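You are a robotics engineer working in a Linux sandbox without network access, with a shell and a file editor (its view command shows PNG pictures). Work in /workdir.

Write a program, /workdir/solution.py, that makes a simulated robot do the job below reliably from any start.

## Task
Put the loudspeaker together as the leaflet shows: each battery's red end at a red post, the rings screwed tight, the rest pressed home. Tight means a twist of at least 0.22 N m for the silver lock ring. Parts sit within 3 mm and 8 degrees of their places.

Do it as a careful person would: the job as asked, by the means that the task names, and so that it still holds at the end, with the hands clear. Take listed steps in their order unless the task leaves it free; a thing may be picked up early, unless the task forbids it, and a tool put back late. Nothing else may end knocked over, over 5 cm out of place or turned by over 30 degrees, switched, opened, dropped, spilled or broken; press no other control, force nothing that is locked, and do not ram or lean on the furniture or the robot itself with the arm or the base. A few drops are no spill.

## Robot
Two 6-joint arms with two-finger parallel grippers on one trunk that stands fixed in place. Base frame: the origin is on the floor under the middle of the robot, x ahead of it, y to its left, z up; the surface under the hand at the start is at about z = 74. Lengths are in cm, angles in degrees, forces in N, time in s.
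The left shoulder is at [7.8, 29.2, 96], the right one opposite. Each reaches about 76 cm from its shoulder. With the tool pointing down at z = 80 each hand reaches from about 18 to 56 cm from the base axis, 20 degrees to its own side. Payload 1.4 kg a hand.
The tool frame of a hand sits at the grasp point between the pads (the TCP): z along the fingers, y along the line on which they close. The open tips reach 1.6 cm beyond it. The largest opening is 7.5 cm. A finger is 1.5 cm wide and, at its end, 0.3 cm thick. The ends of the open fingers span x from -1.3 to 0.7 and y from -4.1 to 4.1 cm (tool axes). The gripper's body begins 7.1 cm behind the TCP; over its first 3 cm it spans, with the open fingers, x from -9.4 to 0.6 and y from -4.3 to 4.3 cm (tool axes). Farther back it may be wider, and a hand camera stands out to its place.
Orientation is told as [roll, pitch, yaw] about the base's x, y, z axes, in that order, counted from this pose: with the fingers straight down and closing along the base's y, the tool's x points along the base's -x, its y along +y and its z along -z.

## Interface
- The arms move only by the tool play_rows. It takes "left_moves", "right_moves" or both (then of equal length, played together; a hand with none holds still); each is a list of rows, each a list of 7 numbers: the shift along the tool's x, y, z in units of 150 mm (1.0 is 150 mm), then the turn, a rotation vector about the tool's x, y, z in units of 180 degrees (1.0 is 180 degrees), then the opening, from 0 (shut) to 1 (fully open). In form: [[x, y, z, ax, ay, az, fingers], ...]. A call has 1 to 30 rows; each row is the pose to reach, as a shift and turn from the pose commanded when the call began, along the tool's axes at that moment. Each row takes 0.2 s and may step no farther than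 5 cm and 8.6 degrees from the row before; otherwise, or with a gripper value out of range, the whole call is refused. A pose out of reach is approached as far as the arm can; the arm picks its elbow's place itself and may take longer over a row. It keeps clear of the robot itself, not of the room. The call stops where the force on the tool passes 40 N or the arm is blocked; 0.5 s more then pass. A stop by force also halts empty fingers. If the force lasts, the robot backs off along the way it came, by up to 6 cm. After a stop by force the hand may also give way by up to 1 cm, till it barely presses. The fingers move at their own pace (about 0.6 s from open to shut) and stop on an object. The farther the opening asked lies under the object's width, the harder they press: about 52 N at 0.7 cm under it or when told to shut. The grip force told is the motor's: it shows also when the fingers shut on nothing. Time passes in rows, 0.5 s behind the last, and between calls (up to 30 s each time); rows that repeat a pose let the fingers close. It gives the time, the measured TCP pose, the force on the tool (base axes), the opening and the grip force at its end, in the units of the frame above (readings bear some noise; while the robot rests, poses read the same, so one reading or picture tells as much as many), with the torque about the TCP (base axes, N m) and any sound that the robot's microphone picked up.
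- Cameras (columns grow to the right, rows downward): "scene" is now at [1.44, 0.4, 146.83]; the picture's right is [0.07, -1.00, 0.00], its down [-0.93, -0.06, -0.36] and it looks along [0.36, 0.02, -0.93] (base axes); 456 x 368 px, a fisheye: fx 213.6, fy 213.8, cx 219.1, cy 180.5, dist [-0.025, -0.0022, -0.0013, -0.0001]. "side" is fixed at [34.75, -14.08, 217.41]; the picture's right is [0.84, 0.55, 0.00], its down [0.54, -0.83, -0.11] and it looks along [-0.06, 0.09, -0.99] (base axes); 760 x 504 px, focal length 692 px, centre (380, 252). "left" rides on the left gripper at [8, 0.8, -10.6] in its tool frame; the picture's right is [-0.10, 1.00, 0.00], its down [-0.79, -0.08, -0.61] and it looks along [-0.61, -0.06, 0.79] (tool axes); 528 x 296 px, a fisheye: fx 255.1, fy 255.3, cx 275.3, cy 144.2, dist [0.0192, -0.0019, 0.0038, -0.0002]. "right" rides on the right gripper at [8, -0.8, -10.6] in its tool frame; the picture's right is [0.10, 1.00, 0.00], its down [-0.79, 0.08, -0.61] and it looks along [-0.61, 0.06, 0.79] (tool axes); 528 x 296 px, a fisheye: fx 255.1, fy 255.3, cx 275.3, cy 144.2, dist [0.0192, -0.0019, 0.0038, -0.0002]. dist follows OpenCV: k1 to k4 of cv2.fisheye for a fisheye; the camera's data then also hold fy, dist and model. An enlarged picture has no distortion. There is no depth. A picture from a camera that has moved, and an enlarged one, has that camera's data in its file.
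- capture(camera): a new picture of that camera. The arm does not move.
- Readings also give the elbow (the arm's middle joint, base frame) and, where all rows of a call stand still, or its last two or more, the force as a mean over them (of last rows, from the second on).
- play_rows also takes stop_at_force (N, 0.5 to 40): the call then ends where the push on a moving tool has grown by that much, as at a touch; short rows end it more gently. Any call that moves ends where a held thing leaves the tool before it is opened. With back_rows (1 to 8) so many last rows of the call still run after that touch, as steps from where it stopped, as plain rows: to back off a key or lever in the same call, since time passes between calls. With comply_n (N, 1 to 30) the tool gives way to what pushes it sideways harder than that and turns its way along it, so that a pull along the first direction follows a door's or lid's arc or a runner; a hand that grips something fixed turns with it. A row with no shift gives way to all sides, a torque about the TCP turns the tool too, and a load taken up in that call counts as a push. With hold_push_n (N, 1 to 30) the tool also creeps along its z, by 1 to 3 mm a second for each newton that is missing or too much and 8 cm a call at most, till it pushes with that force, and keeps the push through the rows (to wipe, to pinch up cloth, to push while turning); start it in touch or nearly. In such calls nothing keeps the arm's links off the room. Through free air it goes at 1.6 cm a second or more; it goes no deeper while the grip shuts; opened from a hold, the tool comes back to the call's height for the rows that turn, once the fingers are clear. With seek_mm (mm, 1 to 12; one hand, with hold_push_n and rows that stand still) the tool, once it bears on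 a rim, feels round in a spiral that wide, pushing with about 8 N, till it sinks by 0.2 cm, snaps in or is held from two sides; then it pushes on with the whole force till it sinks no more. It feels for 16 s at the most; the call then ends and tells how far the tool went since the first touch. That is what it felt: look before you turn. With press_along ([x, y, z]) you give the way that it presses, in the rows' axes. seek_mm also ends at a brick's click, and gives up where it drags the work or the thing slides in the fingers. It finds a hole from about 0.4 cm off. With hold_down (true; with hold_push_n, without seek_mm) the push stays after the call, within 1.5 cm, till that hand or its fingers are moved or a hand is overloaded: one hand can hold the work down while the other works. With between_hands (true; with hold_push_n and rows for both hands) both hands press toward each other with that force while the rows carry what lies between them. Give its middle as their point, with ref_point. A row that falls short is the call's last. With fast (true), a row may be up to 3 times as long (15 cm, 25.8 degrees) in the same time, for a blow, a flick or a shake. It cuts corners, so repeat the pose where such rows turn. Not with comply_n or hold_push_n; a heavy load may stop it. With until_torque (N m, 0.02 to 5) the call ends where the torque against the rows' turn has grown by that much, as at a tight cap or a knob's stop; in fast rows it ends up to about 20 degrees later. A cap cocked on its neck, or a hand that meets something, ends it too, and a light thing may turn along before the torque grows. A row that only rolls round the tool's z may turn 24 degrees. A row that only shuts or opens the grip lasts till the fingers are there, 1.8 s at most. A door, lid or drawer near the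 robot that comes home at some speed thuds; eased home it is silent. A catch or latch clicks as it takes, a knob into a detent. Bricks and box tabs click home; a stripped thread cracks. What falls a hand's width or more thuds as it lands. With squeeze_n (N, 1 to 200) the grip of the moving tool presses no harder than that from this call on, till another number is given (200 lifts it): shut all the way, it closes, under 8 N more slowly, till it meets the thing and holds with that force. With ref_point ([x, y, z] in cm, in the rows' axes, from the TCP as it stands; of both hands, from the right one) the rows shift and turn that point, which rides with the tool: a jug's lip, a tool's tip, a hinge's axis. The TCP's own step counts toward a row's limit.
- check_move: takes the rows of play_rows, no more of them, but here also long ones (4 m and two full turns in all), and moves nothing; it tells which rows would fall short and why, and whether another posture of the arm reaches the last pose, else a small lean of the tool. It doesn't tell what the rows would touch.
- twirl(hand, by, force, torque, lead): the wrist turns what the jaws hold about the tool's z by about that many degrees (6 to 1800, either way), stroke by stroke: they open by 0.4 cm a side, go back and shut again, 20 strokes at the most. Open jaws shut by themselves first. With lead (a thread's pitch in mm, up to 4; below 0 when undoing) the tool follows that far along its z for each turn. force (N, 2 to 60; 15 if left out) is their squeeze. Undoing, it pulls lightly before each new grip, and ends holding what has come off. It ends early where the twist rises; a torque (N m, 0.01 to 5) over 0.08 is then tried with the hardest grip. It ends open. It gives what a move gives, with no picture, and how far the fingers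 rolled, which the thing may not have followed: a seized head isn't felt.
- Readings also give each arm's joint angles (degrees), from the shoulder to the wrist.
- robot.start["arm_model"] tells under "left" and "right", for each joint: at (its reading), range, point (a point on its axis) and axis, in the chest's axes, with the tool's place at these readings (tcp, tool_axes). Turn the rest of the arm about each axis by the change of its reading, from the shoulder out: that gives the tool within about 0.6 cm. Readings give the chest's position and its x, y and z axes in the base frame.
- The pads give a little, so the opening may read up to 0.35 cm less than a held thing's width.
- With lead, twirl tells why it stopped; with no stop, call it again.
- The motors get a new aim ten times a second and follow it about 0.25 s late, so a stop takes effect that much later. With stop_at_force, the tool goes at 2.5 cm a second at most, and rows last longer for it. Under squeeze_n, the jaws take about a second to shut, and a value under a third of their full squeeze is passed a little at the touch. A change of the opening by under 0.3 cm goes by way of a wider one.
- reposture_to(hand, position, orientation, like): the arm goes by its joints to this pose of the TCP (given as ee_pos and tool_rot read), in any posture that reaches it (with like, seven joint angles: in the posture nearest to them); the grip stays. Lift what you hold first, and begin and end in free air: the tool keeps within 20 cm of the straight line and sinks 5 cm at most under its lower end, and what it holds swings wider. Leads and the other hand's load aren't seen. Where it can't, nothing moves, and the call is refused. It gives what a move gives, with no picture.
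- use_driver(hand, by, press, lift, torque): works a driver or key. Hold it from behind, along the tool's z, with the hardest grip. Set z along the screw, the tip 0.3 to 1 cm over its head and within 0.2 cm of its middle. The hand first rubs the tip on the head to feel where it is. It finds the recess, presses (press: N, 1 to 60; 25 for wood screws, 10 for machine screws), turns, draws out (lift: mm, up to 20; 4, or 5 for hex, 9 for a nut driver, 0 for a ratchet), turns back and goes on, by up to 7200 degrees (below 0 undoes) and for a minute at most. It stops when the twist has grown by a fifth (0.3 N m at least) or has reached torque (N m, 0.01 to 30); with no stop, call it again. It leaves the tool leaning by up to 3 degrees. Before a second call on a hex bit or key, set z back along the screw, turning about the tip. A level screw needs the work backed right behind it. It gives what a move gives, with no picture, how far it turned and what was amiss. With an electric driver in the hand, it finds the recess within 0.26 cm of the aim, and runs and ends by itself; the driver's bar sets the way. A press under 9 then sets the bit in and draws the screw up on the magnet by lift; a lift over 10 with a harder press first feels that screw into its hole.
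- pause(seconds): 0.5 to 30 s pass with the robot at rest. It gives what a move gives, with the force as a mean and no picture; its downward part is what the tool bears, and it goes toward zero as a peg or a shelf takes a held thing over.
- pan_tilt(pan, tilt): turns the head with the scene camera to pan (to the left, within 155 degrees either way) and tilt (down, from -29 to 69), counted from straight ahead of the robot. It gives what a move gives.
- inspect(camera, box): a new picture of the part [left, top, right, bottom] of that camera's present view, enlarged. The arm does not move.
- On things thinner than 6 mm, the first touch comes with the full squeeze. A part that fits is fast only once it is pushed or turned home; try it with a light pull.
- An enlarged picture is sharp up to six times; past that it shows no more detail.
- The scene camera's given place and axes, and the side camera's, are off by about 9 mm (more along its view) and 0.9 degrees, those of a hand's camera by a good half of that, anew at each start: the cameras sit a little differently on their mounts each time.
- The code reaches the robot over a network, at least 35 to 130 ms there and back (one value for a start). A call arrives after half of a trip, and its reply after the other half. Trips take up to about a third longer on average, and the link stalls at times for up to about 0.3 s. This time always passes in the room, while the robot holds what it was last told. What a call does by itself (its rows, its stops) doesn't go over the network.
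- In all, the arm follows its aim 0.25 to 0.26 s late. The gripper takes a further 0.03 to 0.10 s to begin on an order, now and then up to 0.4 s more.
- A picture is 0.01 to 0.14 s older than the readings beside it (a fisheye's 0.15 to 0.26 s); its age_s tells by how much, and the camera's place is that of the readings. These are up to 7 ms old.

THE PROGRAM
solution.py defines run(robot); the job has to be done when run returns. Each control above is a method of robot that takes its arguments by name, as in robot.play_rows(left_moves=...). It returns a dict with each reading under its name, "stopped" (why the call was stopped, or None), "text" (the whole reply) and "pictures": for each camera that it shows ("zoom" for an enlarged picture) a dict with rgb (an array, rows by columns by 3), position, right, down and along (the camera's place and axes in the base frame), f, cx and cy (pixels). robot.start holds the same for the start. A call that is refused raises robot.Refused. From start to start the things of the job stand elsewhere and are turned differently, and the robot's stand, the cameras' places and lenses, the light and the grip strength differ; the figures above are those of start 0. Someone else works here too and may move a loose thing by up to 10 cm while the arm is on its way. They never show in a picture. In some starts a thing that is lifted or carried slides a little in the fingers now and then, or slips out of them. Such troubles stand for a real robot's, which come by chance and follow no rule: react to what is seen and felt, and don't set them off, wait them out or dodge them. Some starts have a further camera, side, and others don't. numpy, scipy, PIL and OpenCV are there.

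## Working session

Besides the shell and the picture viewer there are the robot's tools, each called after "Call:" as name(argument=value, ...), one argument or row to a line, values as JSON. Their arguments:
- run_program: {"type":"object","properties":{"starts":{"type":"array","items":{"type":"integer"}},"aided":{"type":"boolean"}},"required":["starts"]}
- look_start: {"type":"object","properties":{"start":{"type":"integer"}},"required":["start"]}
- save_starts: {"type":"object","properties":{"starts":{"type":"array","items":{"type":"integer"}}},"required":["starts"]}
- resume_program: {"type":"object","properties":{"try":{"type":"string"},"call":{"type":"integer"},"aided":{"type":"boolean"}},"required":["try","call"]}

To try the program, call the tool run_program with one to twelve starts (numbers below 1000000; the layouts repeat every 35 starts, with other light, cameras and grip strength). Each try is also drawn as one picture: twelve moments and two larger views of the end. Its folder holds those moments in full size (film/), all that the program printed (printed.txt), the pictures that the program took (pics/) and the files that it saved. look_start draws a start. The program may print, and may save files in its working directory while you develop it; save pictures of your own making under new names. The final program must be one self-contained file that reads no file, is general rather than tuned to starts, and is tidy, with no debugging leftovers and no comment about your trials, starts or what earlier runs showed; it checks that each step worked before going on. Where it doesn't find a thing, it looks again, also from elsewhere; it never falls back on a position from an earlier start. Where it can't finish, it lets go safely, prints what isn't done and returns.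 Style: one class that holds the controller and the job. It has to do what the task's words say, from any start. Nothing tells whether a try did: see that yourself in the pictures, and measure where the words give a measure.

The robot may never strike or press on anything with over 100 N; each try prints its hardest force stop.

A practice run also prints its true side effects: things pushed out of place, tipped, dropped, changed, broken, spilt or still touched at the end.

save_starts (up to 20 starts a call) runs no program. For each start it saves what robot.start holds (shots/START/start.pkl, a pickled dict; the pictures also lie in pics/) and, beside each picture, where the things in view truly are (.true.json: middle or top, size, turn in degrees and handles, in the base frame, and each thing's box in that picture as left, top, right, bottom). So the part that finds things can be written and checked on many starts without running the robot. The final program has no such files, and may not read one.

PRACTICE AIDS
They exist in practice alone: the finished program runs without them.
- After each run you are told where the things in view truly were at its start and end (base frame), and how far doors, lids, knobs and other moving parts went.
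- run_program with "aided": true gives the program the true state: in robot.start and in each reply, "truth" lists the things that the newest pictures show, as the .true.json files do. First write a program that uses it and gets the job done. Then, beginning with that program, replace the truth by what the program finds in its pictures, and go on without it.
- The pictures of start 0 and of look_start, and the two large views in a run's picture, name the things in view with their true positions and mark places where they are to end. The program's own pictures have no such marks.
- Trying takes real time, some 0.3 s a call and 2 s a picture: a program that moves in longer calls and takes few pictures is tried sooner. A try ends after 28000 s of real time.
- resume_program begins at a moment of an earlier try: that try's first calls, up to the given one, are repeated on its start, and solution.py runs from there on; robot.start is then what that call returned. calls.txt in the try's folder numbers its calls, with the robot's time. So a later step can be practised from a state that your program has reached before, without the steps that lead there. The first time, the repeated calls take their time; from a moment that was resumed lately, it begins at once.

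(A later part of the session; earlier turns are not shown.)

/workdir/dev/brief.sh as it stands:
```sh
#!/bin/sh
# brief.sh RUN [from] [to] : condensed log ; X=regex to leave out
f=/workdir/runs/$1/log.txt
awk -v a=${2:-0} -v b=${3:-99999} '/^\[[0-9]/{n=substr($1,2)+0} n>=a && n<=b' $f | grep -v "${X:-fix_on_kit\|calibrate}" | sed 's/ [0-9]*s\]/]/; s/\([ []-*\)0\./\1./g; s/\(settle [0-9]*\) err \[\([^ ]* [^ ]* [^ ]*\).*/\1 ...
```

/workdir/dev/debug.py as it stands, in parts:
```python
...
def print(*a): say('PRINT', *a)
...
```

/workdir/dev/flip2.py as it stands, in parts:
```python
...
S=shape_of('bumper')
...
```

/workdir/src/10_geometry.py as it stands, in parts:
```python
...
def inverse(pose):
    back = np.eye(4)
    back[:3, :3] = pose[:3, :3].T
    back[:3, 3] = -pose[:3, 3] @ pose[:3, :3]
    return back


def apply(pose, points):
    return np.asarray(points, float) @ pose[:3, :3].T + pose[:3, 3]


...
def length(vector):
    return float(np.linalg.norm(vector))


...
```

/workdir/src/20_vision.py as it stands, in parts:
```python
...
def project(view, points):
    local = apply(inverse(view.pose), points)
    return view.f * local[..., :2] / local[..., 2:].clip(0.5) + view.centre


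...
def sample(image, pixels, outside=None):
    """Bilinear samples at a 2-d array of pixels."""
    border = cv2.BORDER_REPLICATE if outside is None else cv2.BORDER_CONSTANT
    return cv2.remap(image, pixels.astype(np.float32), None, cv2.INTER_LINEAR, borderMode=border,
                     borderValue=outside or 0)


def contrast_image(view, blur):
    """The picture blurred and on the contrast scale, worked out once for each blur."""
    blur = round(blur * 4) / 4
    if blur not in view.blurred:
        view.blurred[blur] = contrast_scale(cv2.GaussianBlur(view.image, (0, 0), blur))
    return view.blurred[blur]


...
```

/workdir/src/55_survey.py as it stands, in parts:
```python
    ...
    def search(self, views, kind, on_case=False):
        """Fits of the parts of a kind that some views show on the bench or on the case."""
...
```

View /workdir/v.png

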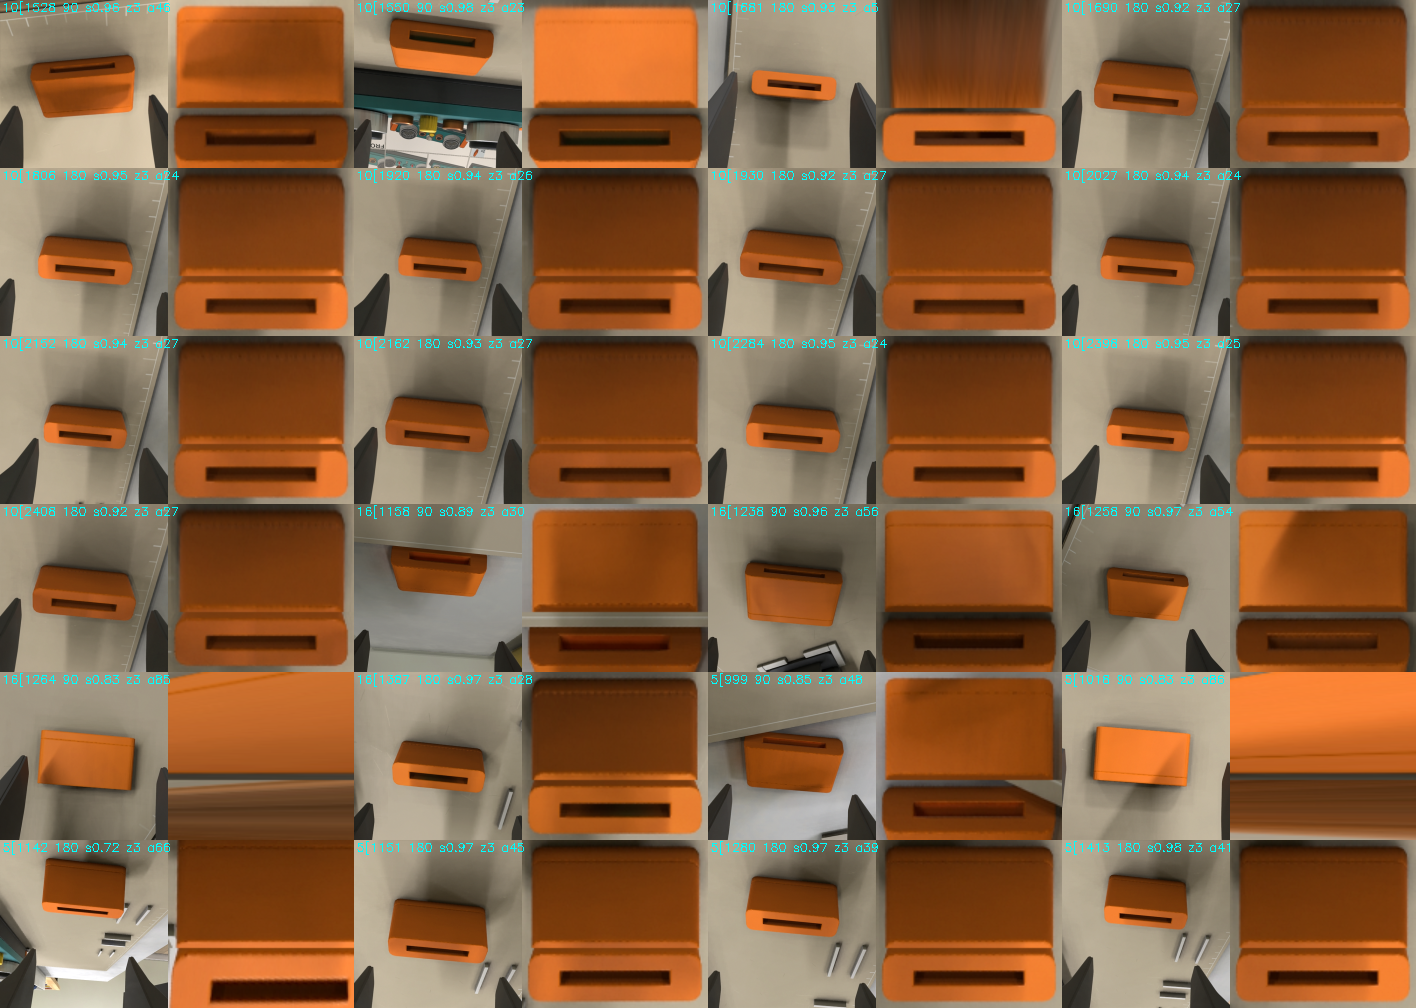

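```bash
cd /workdir; cat > dev/flip3.py <<'E'
sys_argv=__import__('sys').argv; ARG=sys_argv[1:]; sys_argv[1:]=[]
exec(open('dev/flip2.py').read())
def profile(view,pose,starts,ends):
    px=project(view,apply(pose,np.linspace(starts,ends,20,axis=1)))
    return np.median(sample(contrast_image(view,.75),px),1)
def cues(v,pose):
    e=apply(inverse(pose),v.pose[:3,3]); s=np.sign(e[1]); top=e[2]>1.6
    zf=3.2*top; facing=abs(e[2]-zf)/length(e-[0,0,zf])*((e[2]>3.2)|(e[2]<0))
    ys=np.arange(-.4,.41,.04)[:,None]*Y+zf*Z
    mid=profile(v,pose,ys-1.5*X,ys+1.5*X); l=profile(v,pose,ys-2.5*X,ys-2.1*X); r=profile(v,pose,ys+2.1*X,ys+2.5*X)
    slot=np.minimum(np.linalg.norm(mid-l,axis=1),np.linalg.norm(mid-r,axis=1)).max()
    seams=[]
    for z in 2.7,.5:
        zs=(z+np.arange(-.27,.28,.02))[:,None]*Z+.8*s*Y
        px=project(v,apply(pose,np.linspace(zs-2.2*X,zs+2.2*X,60,axis=1))); g=sample(contrast_image(v,.75),px).mean((1,2))
        seams.append((np.minimum(g[:-10],g[10:])-g[5:-5]).max())
    return facing,top,slot,seams,abs(e[1])/length(e-S.middle)
rows=[]
for run,c,tt,v,pose,sup in D:
    if sup>.6:
        f,top,slot,seams,side=cues(v,pose); rows.append((f,f'{run[1:].replace("_start","/")}{c} {tt} s{sup:.2f} f{f:.2f} {"T" if top else "B"} slot {slot:.2f} side{side:.1f} {seams[0]*100:.1f}/{seams[1]*100:.1f}'))
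rows.sort(); print('\n'.join(' | '.join(r[1].ljust(60) for r in rows[k::(len(rows)+1)//2]) for k in range((len(rows)+1)//2)).replace(' 0.',' .').replace('s0.','s.').replace('  ',' '))
E
python3 dev/flip3.py
```

```text
17/16[1160 90 s.97 f0.00 T slot .11 side1.0 -0.1/20.9   | 17/5[1273 180 s.98 f0.70 T slot 1.44 side0.7 -0.0/6.2   
17/16[1235 90 s.81 f0.00 B slot .04 side0.0 .2/5.2    | 19/15[631 0 s.93 f0.70 T slot .08 side0.7 14.7/-0.4    
17/16[1264 90 s.83 f0.00 T slot .05 side0.0 -0.6/-0.2   | 16/15[852 0 s.93 f0.71 T slot .08 side0.7 14.3/-0.4    
17/5[1021 90 s.93 f0.00 T slot .19 side0.1 .9/-0.3    | 17/5[1413 180 s.98 f0.71 T slot 1.42 side0.7 -0.1/5.6   
19/14[941 90 s.81 f0.00 T slot .05 side0.0 -0.8/-0.2    | 17/5[941 0 s.91 f0.74 T slot .07 side0.6 15.9/-0.5    
19/19[842 90 s.96 f0.00 T slot .11 side1.0 19.0/-0.5    | 17/9[891 0 s.97 f0.74 T slot .07 side0.6 9.3/-0.2     
19/4[1016 90 s.70 f0.00 B slot .19 side0.5 -0.2/-0.4    | 17/5[1280 180 s.97 f0.74 T slot 1.39 side0.6 -0.1/5.9   
19/4[1030 90 s.87 f0.00 T slot .10 side0.5 .1/11.2    | 17/5[1149 180 s.97 f0.74 T slot 1.43 side0.6 -0.0/5.9   
19/4[1032 90 s.95 f0.00 T slot .09 side0.5 13.4/0.1    | 19/6[679 0 s.94 f0.75 T slot .06 side0.6 13.2/-0.6    
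19/4[1056 90 s.98 f0.00 B slot .07 side0.4 14.6/0.0    | 19/14[915 90 s.98 f0.75 T slot .62 side0.6 .0/6.7    
19/4[1060 90 s.97 f0.00 T slot .08 side1.0 20.1/-0.1    | 17/16[1389 180 s.93 f0.80 T slot 1.33 side0.5 .0/3.1   
17/8[1373 14 s.70 f0.00 B slot .08 side0.4 .0/-0.1    | 19/14[935 90 s.94 f0.83 T slot .96 side0.5 -0.1/2.3    
17/5[1018 90 s.83 f0.00 T slot .05 side0.0 10.9/0.0    | 17/5[1556 180 s.95 f0.83 T slot 1.13 side0.5 -0.0/-0.2   
19/14[913 90 s.62 f0.00 B slot .04 side0.9 .1/-2.0    | 17/16[1158 90 s.89 f0.84 T slot .66 side0.5 .1/3.1    
19/14[1102 90 s.72 f0.00 B slot .07 side0.9 10.0/-0.0   | 17/16[1387 180 s.97 f0.86 T slot 1.69 side0.5 -0.0/1.4   
17/16[1261 90 s.82 f0.00 B slot .06 side0.0 .3/1.6    | 16/10[1808 180 s.92 f0.86 T slot 1.00 side0.5 -0.0/-0.0  
19/14[1065 180 s.65 f0.00 B slot .04 side1.0 -0.1/0.0   | 16/10[2029 180 s.93 f0.86 T slot 1.03 side0.5 -0.1/-0.0  
19/4[1018 90 s.80 f0.00 B slot .25 side0.5 11.7/0.0    | 16/10[2162 180 s.93 f0.86 T slot 1.01 side0.5 -0.1/-0.1  
19/4[1058 90 s.89 f0.00 B slot .44 side1.0 -0.1/19.0    | 16/10[1690 180 s.92 f0.86 T slot 1.00 side0.5 -0.0/0.1   
19/7[1028 90 s.98 f0.00 T slot .09 side1.0 22.8/-0.2    | 16/10[2408 180 s.92 f0.87 T slot 1.01 side0.5 -0.1/0.0   
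19/14[938 90 s.90 f0.00 B slot .50 side1.0 -0.3/15.2    | 16/10[2286 180 s.92 f0.87 T slot 1.01 side0.5 -0.1/0.0   
19/14[1098 90 s.94 f0.09 T slot .05 side1.0 13.2/-0.0   | 16/10[1930 180 s.92 f0.87 T slot 1.02 side0.5 -0.1/0.2   
17/8[1321 0 s.90 f0.28 T slot .19 side0.9 16.8/0.1     | 17/5[1423 180 s.92 f0.87 T slot .94 side0.4 -0.1/0.4   
19/14[1077 180 s.97 f0.28 T slot 1.80 side0.9 .1/10.6   | 17/5[1679 180 s.97 f0.87 T slot 1.26 side0.5 -0.1/-0.5   
16/10[1415 0 s.97 f0.33 T slot .07 side0.0 -1.6/-0.5    | 16/10[2152 180 s.94 f0.87 T slot 1.25 side0.4 -0.2/-0.6  
17/5[1142 180 s.72 f0.34 T slot .14 side0.9 -0.1/-0.3   | 17/5[1554 180 s.97 f0.87 T slot 1.30 side0.5 -0.0/0.1   
19/2[814 3 s.90 f0.34 T slot .04 side0.9 15.8/-0.2     | 16/10[1383 0 s.93 f0.88 T slot .08 side0.4 4.0/-0.9    
17/9[927 18 s.70 f0.38 T slot .17 side0.1 .0/-1.0     | 16/10[1798 180 s.93 f0.88 T slot 1.23 side0.4 -0.1/-0.5  
19/14[1075 180 s.97 f0.45 T slot 1.66 side0.9 .1/9.9    | 16/10[2019 180 s.94 f0.88 T slot 1.23 side0.4 -0.1/-0.8  
17/8[1200 0 s.98 f0.46 T slot .10 side0.8 15.6/-0.6    | 16/10[2276 180 s.94 f0.88 T slot 1.23 side0.4 -0.1/-0.9  
19/7[1025 90 s.96 f0.47 T slot .02 side0.8 17.5/-0.3    | 16/10[1920 180 s.94 f0.88 T slot 1.21 side0.4 -0.1/-0.7  
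17/11[1297 0 s.98 f0.48 T slot .10 side0.8 10.9/-0.4    | 16/10[2398 180 s.95 f0.88 T slot 1.25 side0.4 -0.0/-0.7  
19/2[812 3 s.83 f0.49 T slot .07 side0.8 13.4/-0.3     | 17/0[824 0 s.93 f0.89 T slot .20 side0.4 2.3/-1.2     
17/16[1238 90 s.96 f0.49 T slot .68 side0.8 -0.3/16.9   | 19/14[917 90 s.93 f0.89 T slot .58 side0.4 -0.2/1.9    
19/4[855 0 s.98 f0.50 T slot .06 side0.8 14.3/-0.8     | 16/10[2543 180 s.95 f0.89 T slot 1.23 side0.4 -0.1/-0.7  
19/18[835 0 s.74 f0.50 T slot .05 side0.8 12.4/-2.1    | 19/19[840 90 s.92 f0.89 T slot .64 side0.4 -0.2/4.5    
19/18[781 0 s.70 f0.50 T slot .04 side0.8 13.0/0.6     | 19/19[909 90 s.96 f0.89 T slot .06 side0.4 6.9/0.0    
19/17[704 0 s.92 f0.50 T slot .09 side0.8 16.0/-0.8    | 16/10[1806 180 s.95 f0.89 T slot 1.23 side0.4 -0.1/0.2   
19/14[834 0 s.95 f0.51 T slot .19 side0.8 11.3/-0.8    | 16/10[1688 180 s.95 f0.90 T slot 1.21 side0.4 -0.1/0.1   
17/16[1258 90 s.97 f0.52 T slot .51 side0.8 -0.8/6.8    | 16/10[2284 180 s.95 f0.90 T slot 1.20 side0.4 -0.2/-0.0  
17/5[997 90 s.91 f0.56 T slot .47 side0.8 -0.4/7.1     | 16/10[2160 180 s.95 f0.90 T slot 1.21 side0.4 -0.0/-0.0  
17/5[1015 90 s.96 f0.56 T slot .57 side0.8 -0.2/8.1    | 16/10[2027 180 s.94 f0.90 T slot 1.21 side0.4 .1/-0.2   
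16/10[1526 90 s.98 f0.56 T slot .92 side0.8 -0.1/12.3   | 16/10[2406 180 s.94 f0.90 T slot 1.21 side0.4 -0.0/-0.1  
17/16[1240 90 s.94 f0.57 T slot .67 side0.8 -0.1/17.1   | 16/10[1928 180 s.95 f0.90 T slot 1.20 side0.4 -0.1/-0.2  
16/10[1547 90 s.95 f0.60 T slot .77 side0.7 .2/7.4    | 17/5[1545 180 s.97 f0.90 T slot 1.20 side0.4 -0.0/-0.6   
16/10[1108 0 s.90 f0.61 T slot .06 side0.7 14.5/-0.0    | 17/5[1688 180 s.96 f0.90 T slot 1.16 side0.4 -0.1/0.2   
17/5[999 90 s.85 f0.61 T slot .57 side0.7 -0.4/5.7     | 16/10[1550 90 s.98 f0.90 T slot 1.38 side0.4 .1/3.2    
16/10[1528 90 s.96 f0.63 T slot .88 side0.7 -1.8/8.5    | 17/5[1421 180 s.97 f0.91 T slot 1.16 side0.4 -0.0/0.0   
17/5[1151 180 s.97 f0.65 T slot 1.55 side0.7 -0.0/9.1    | 19/7[852 0 s.88 f0.92 T slot .19 side0.4 .4/-1.8     
17/5[1282 180 s.97 f0.66 T slot 1.55 side0.7 -0.1/8.9    | 19/7[945 0 s.96 f0.95 T slot .27 side0.0 -0.0/0.0     
16/10[980 0 s.98 f0.67 T slot .05 side0.7 10.0/-0.8    | 16/10[1552 90 s.96 f0.96 T slot 1.36 side0.2 .0/0.9    
19/19[966 0 s.96 f0.67 T slot .04 side0.0 -0.5/-0.0    | 19/14[1104 90 s.95 f0.97 T slot .04 side0.2 1.1/-0.1   
17/13[886 0 s.89 f0.69 T slot .04 side0.0 -0.8/-0.7    | 17/16[1380 180 s.61 f0.97 B slot .19 side0.0 -0.1/-0.1  
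19/10[1092 0 s.98 f0.69 T slot .05 side0.7 8.7/-0.7    | 19/19[911 90 s.96 f0.97 T slot .07 side0.2 1.1/-0.9    
19/14[1071 180 s.97 f0.70 T slot 1.63 side0.7 -0.0/7.1   | 16/10[1681 180 s.93 f0.99 T slot 1.80 side0.1 -0.6/-0.9  
19/2[736 0 s.97 f0.70 T slot .06 side0.7 9.4/-0.5     
```

```bash
cd /workdir; W=190 X="fix_on_kit\|calibrate\|settle" dev/brief.sh 019_start3 0 60 | head -30; echo; W=190 X="fix_on_kit\|calibrate\|settle" dev/brief.sh 019_start12 0 2000 | awk '/STEP 11/{on=1} on' | head -14
```

```text
[8] find_case #1 sup .82 m .82/4 [61.64 -1.38 75.1] yaw -.6 gains [.9 .86 .88]
[11] search_bench missing [] WRONG grille [-22.5 -28.2 .6] d .6 tilt 28/19 | WRONG tube [6.2 7.8 1.3] d .6 tilt 26/0
[31] fix_on_thing #10 sup .86 m .73/22 tube change [-.1 -.05 -.03 .03 -6.46 .39] tilt 20 T [.59 .05 -.29] tilt 0 yaw 127.0
[33] fix_on_thing #11 sup .34 m .19/2 X
[33] pick X
[33] PRINT Setback: the tube is not where it was.
[41] search_bench missing [] WRONG grille [-22.5 -28.2 .6] d .6 tilt 28/19 | WRONG tube [1. -11.5 1.5] d 20.1 tilt 97/0
[41] survey tube [array([1. , -11.5, 1.5])] cpu 21
[41] ===== STEP 0 battery real 611 cpu 134
[41] choose left cost 18.1 w 1.8 final from [-18.1 12.1 .9] tilt 89 pick lean 31 roll 0 yaw -14 place lean 28 roll 20 yaw -91 cpu 2
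[43] fix_on_thing #12 sup .86 m .78/6 battery change [1.06 -.01 .44 -.76 -.65 -.98] tilt 88 T [.16 -.05 .23] tilt 0 yaw -13.0
[46] fix_on_thing #13 sup .81 m .80/2 battery change [-.04 .11 .03 .01 .8 .02] tilt 88 T [.16 -.06 .22] tilt 0 yaw -13.0
[51] fix_in_hand #14 sup .69 m .68/11 battery w 1.69 change [.13 -. -.16 .08 1.63 -.17]
[51] pick left cost 19.6 w 1.8 final from [-18.3 12.2 .7] tilt 88 pick lean 32 roll 0 yaw -13 place lean 28 roll 20 yaw -91
[54] fix_in_hand #15 sup .75 m .74/5 battery w 1.69 change [.2 .02 -.26 -.15 .41 .02]
[54] observe #17 sup .79 m .79/1 OFF [-.55 .59 2.29 .51 .85 -.11] T [-.5 .28 2.1] tilt 20 yaw -90.0

[667] ===== STEP 11 tweeter real 3366 cpu 514
[667] choose left cost 10.2 w 2.3 final from [-21. -29.8 .9] tilt 5 pick lean 31 roll -1 yaw -100 place lean 36 roll 0 yaw -110 cpu 1
[670] fix_on_thing #176 sup .91 m .91/20 tweeter change [-.38 -.06 -.17 -.39 -6.6 .25] tilt 1 T [.19 .19 -.33] tilt 0 yaw -100.0
[672] fix_on_thing #177 sup .87 m .86/2 tweeter change [.12 .18 -.11 .22 .11 .23] tilt 1 T [.17 .18 -.34] tilt 0 yaw -100.0
[677]  !! heard: thud, thud
[678] pick X
[678] PRINT Setback: the grip on the tweeter missed.
[686] search_bench missing ['tweeter'] 
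[686] search_bench missing ['tweeter'] 
[693] survey tweeter [array([5.6, 9.1, 1.])] cpu 87
[693] choose left cost 6.6 w 2.3 final from [5.6 9.1 1.] tilt 6 pick lean 5 roll -3 yaw -4 place lean -0 roll 0 yaw 60 cpu 1
[695] fix_on_thing #178 sup .26 m .26/9 X
[695] pick X
[695] PRINT Setback: the tweeter is not where it was.
```

```bash
cd /workdir; cat > dev/endon.py <<'E'
import sys,glob,re,collections,numpy as np
R=collections.defaultdict(list)
for d in sorted(sum([glob.glob(f'runs/{p}_*') for p in sys.argv[1:]],[])):
    kind=None; cur=None; prev=''
    for l in open(d+'/log.txt'):
        m=re.match(r'\[(\d+) (\d+)s\] (.*)',l)
        if not m: continue
        l=m[3]
        if 'STEP' in l: kind=l.split()[3]; cur=None
        elif l.startswith('pick') and 'final' in l:
            m=re.search(r'from .* tilt (\d+) pick .* place lean (-?\d+) roll (-?\d+)',l); cur=[int(m[2]),0,int(m[1]),None,d[9:]]; R[kind].append(cur)
        elif l.startswith('pick') or 'Setback' in l or l.startswith('measure'): cur=None
        elif cur and l.startswith('observe'):
            m=re.search(r'T \[.*\] tilt (\d+)',l); tt=m and int(m[1])
        elif cur and l.startswith('bear') and prev.startswith('observe'):
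            cur[1]+=1
            if cur[3] is None: cur[3]=tt
        if not l.startswith(('fix_on_kit',' !!')): prev=l
for k,v in R.items():
    if k!='battery': print(k,' '.join(f'{c[0]}:{c[3]}{"*"*(c[1]-1)}{"L"*(4<c[2]<60)}' for c in sorted(v,key=lambda c:c[0]) if c[1]))
E
python3 dev/endon.py 019
```

```text
board 0:1 0:1 0:1 0:3 18:1 18:1 27:1 27:1 27:1 27:2* 36:1 45:1
baffle 9:0 9:1 9:0 9:0 9:0 27:1 27:1 27:1 27:0 27:2 27:1* 36:2
woofer -48:2L -30:3L -18:1 -12:1 0:1 0:1 0:0 12:0 12:1 18:1 18:2 18:0 18:2 24:1 24:1 30:0L 30:1 30:1 30:1 30:0L 36:1 36:1 42:1
ring 12:2 12:2 12:0 12:0 12:1 12:1 12:0 18:1 18:1 18:0 18:1 18:1 24:1L 24:0 24:1 24:1 24:1 30:2 30:2 30:1 30:1 30:0 42:0L 60:1L
grille -42:2L -36:18L -24:5L -24:3 -18:1 -12:16L -6:1L -6:2L -6:1L 6:0 6:0 6:1 18:1 24:1 24:1 24:1L 30:1 30:1 30:0 30:1 30:1 30:0L 36:1L 42:0L
tweeter -12:1 -12:1 0:1 0:2 0:0 12:1 18:1 30:2 30:1 30:1 30:1 30:0* 36:1 36:0 36:0 42:1 42:0 42:1 42:1 42:1 48:1 48:1 54:1
tube 0:1 18:2* 24:1* 24:2 24:0 30:1 36:1 36:0 36:1 42:1
knob 12:0 12:1 18:1 18:1 24:1 24:1 24:1 30:1 30:1 36:1
bumper -36:7***** -36:1 -6:1 -6:3* 0:2 0:0 6:1* 6:1 24:2** 24:1 24:0 24:1 24:1 24:2** 36:1* 36:1*** 36:1***** 36:0 36:2 36:1**** 42:1 54:180***** 54:2 54:2 54:1
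```

```bash
cd /workdir; for r in 019_start{2,4,6,7,10,14,15,17,18,19}; do awk -v r=${r#019_start} '/STEP .* bumper/{on=1} on&&/\] pick .*final/{match($0,/place .*/); print ""; printf "%s %s %s:", r, $4, substr($0,RSTART+6)} on&&/ observe /{match($0,/OFF \[[^ ]* [^ ]* [^ ]*/); o=substr($0,RSTART+5,RLENGTH-5); match($0,/T \[.*/); t=substr($0,RSTART+2); p=1} on&&/ bear /{if(p==1){gsub(/tilt /,"",t); gsub(/ yaw /,"/",t); printf "\n    (%s)T%s", o, t}; p=0; h=($5=="SWAY"?$7:$6); printf " %s",h} on&&/heard/{printf " %s",$NF}' runs/$r/log.txt; done | sed 's/\([ [(-]\)0\./\1./g' | awk '/^[0-9]/{if(n>1) printf "%s", buf; buf=$0"\n"; n=0; next} NF{buf=buf $0 "\n"; n++} END{if(n>1) printf "%s", buf}' | cut -c1-120
```

```text
2 left lean 24 roll 0 yaw -89:
    (.24 -.19 4.27)T[.3 -.12 4.3] 1/90.0 3.25 3.14 3.10 1.68 .78 .04 -.06 -.10 -.10 -.12
    (-.36 .89 .49)T[-.3 .98 .6] 1/90.0 -.40 -.46 -.48 -.52 -.54 -.53 -.56
4 left lean 36 roll 0 yaw -90:
    (-.08 -.01 3.97)T[-.2 .08 3.9] 1/90.0 3.06 2.53 2.50 2.51
    (.22 .03 4.07)T[.2 .08 4.1] 1/90.0 2.39 2.38 2.39
    (.39 -.17 3.98)T[.3 -.12 4.] 2/91.0 3.14 3.11 2.43 2.40 2.30
    (.06 -.13 3.83)T[. -.12 3.8] 1/90.0 3.06 3.10 2.60 2.56 2.65
    (.19 .11 4.29)T[.1 .18 4.3] 2/91.0 2.37 2.39 2.36 2.07 .74 .20 snap -.13 .69 .12 -.22 -.26 -.23
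7 right lean 24 roll 0 yaw 90:
    (-.21 -.09 3.71)T[-.1 -.12 3.8] 2/90.0 3.10 3.13 2.46
    (.1 .12 3.81)T[.1 .08 3.9] 2/89.0 3.05 3.05 2.55
    (.15 .23 3.95)T[.2 .18 4.] 1/90.0 1.75 .94 .73 .63 .40 snap
7 right lean -6 roll 0 yaw -0:
    (-.22 -.18 3.42)T[-.2 -.18 3.4] 3/90.0 2.46 2.46 2.46 2.47
    (.26 .26 4.24)T[.2 .32 4.3] 1/90.0 3.17 3.09 2.04 .77
    (-.04 -.99 .77)T[-.1 -.98 .8] 2/90.0 -.51 -.53 -.55 -.53 -.49 -.44 -.37
10 left lean 24 roll 0 yaw -90:
    (.28 -.11 3.92)T[.4 -.02 3.9] 2/-89.0 2.53 2.46 2.42 2.45
    (.31 .01 3.93)T[.4 .18 4.] 2/-89.0 2.50 2.43 2.40 2.36
    (.21 -.24 3.87)T[.3 -.12 3.9] 1/-89.0 2.01 1.52 1.09 1.01 .36 .01 snap -.10
10 right lean -0 roll 0 yaw -90:
    (.28 .03 3.94)T[.3 .02 4.] 2/-90.0 2.59 2.34 2.25 1.58 .76 .30
    (-.03 -.02 .3)T[. .02 .3] 1/-90.0 .29 snap .18
14 left lean 36 roll 0 yaw -91:
    (.13 -.04 3.92)T[.1 -.02 3.9] 1/-89.0 2.43 2.37 2.48
    (.17 .05 4.02)T[.2 -.02 4.] 1/-89.0 2.51 2.33 2.31 2.12 1.21 .32 snap -.13 pop snap
    (.02 .04 .24)T[.1 -.02 .2] 0/-89.0 .31 .65 .16 .07 .07
14 right lean 54 roll 0 yaw 89:
    (.3 .04 3.95)T[.3 .12 3.9] 180/89.0 2.57 2.42 2.38 2.45
    (.29 -.04 4.)T[.3 -.08 4.] 179/89.0 2.46 2.41 2.32 2.38
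    (.28 .09 3.98)T[.3 .02 4.] 179/89.0 2.49 2.44 2.33 2.30 2.38
    (.28 -.19 3.99)T[.2 -.28 4.] 178/89.0 2.45 2.35 2.33 2.41
    (.23 -. 4.25)T[.2 .02 4.2] 179/89.0 2.59 2.43 2.40 2.48
    (.29 -.04 4.08)T[.3 -.08 4.1] 179/88.0 2.59 2.50 2.38 2.36 2.40
    (.41 .01 2.49)T[.4 .02 2.5] 179/88.0 .77 .43 .41 .37 1.12 .75 .57 .38 .06 -.16 -.15 -.19
14 right lean -36 roll 0 yaw -91:
    (.25 . 4.13)T[.4 .22 4.1] 7/90.0 3.23 3.14 3.21
    (.26 .01 4.14)T[.4 .22 4.1] 6/90.0 3.19 3.15 3.14
    (.34 .06 4.)T[.5 .22 3.9] 6/90.0 3.22 3.14 3.17
    (.22 -.08 4.17)T[.4 .12 4.1] 6/90.0 3.24 3.08 3.06 3.12
    (.28 -.02 4.)T[.4 .22 4.] 7/90.0 3.22 3.09 3.06 3.16
    (.33 -.1 4.08)T[.5 .12 4.1] 6/90.0 3.17 3.05 3.02 3.16
    (.07 -.02 3.25)T[.2 .22 3.2] 7/89.0 .60 .23 .22
17 left lean 36 roll 0 yaw -89:
    (.27 -.17 3.94)T[.3 -.02 4.] 1/90.0 2.44 2.34 2.28 2.23
    (.21 -.17 3.98)T[.2 -.02 4.] 0/89.0 2.49 2.49 2.43 2.33
    (.21 -.32 3.93)T[.2 -.22 4.] 1/89.0 3.15 3.11 3.17
    (.23 -.09 4.04)T[.3 .08 4.1] 1/89.0 2.54 2.42 2.32 2.09 1.91 1.58 1.28 1.10 .84 .47 .15 .07 snap -.05
17 right lean 6 roll 0 yaw -89:
    (.37 .15 4.08)T[.3 .22 4.1] 1/90.0 2.50 2.44 2.46 2.34
    (.34 -.03 3.94)T[.3 .02 4.] 1/90.0 1.97 1.59 1.33 1.11 .85 .81 .13 snap .04
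18 right lean 36 roll 0 yaw 90:
    (.04 .07 3.91)T[. .02 4.] 1/90.0 2.41 2.38 2.35 2.26
    (.25 .14 3.82)T[.2 .02 3.9] 1/90.0 2.50 2.40 2.40 2.32
    (.09 .23 3.94)T[.1 .12 4.] 1/90.0 2.54 2.42 2.40 2.42
    (.39 .07 4.15)T[.4 -.08 4.2] 1/90.0 2.50 2.42 2.37 2.30
    (.06 .1 3.85)T[.1 .02 3.9] 1/90.0 2.55 2.53 2.47 2.53
    (.41 .1 4.29)T[.1 -.18 3.9] 1/90.0 2.70 2.60 2.55 2.45
    (-.09 .06 2.39)T[-.1 -.08 2.5] 0/90.0 .95 .70 .36 -.04 -.08 -.08
19 left lean 54 roll 0 yaw -90:
    (.25 -.04 3.99)T[.2 -.02 4.] 2/-90.0 2.52 2.46 1.84 1.15 .47 -.01 snap -.12 pop
    (-.02 .03 .)T[. -.02 .] 0/-90.0 .86 .80 .73 .62 .51 .43 .35 
19 right lean 24 roll 0 yaw 0:
    (.21 .07 3.95)T[.3 .02 3.9] 0/-90.0 2.39 2.17 2.14 1.52 1.02 snap
    (-.01 -.06 1.12)T[. -.08 1.] 1/-90.0 .30
```

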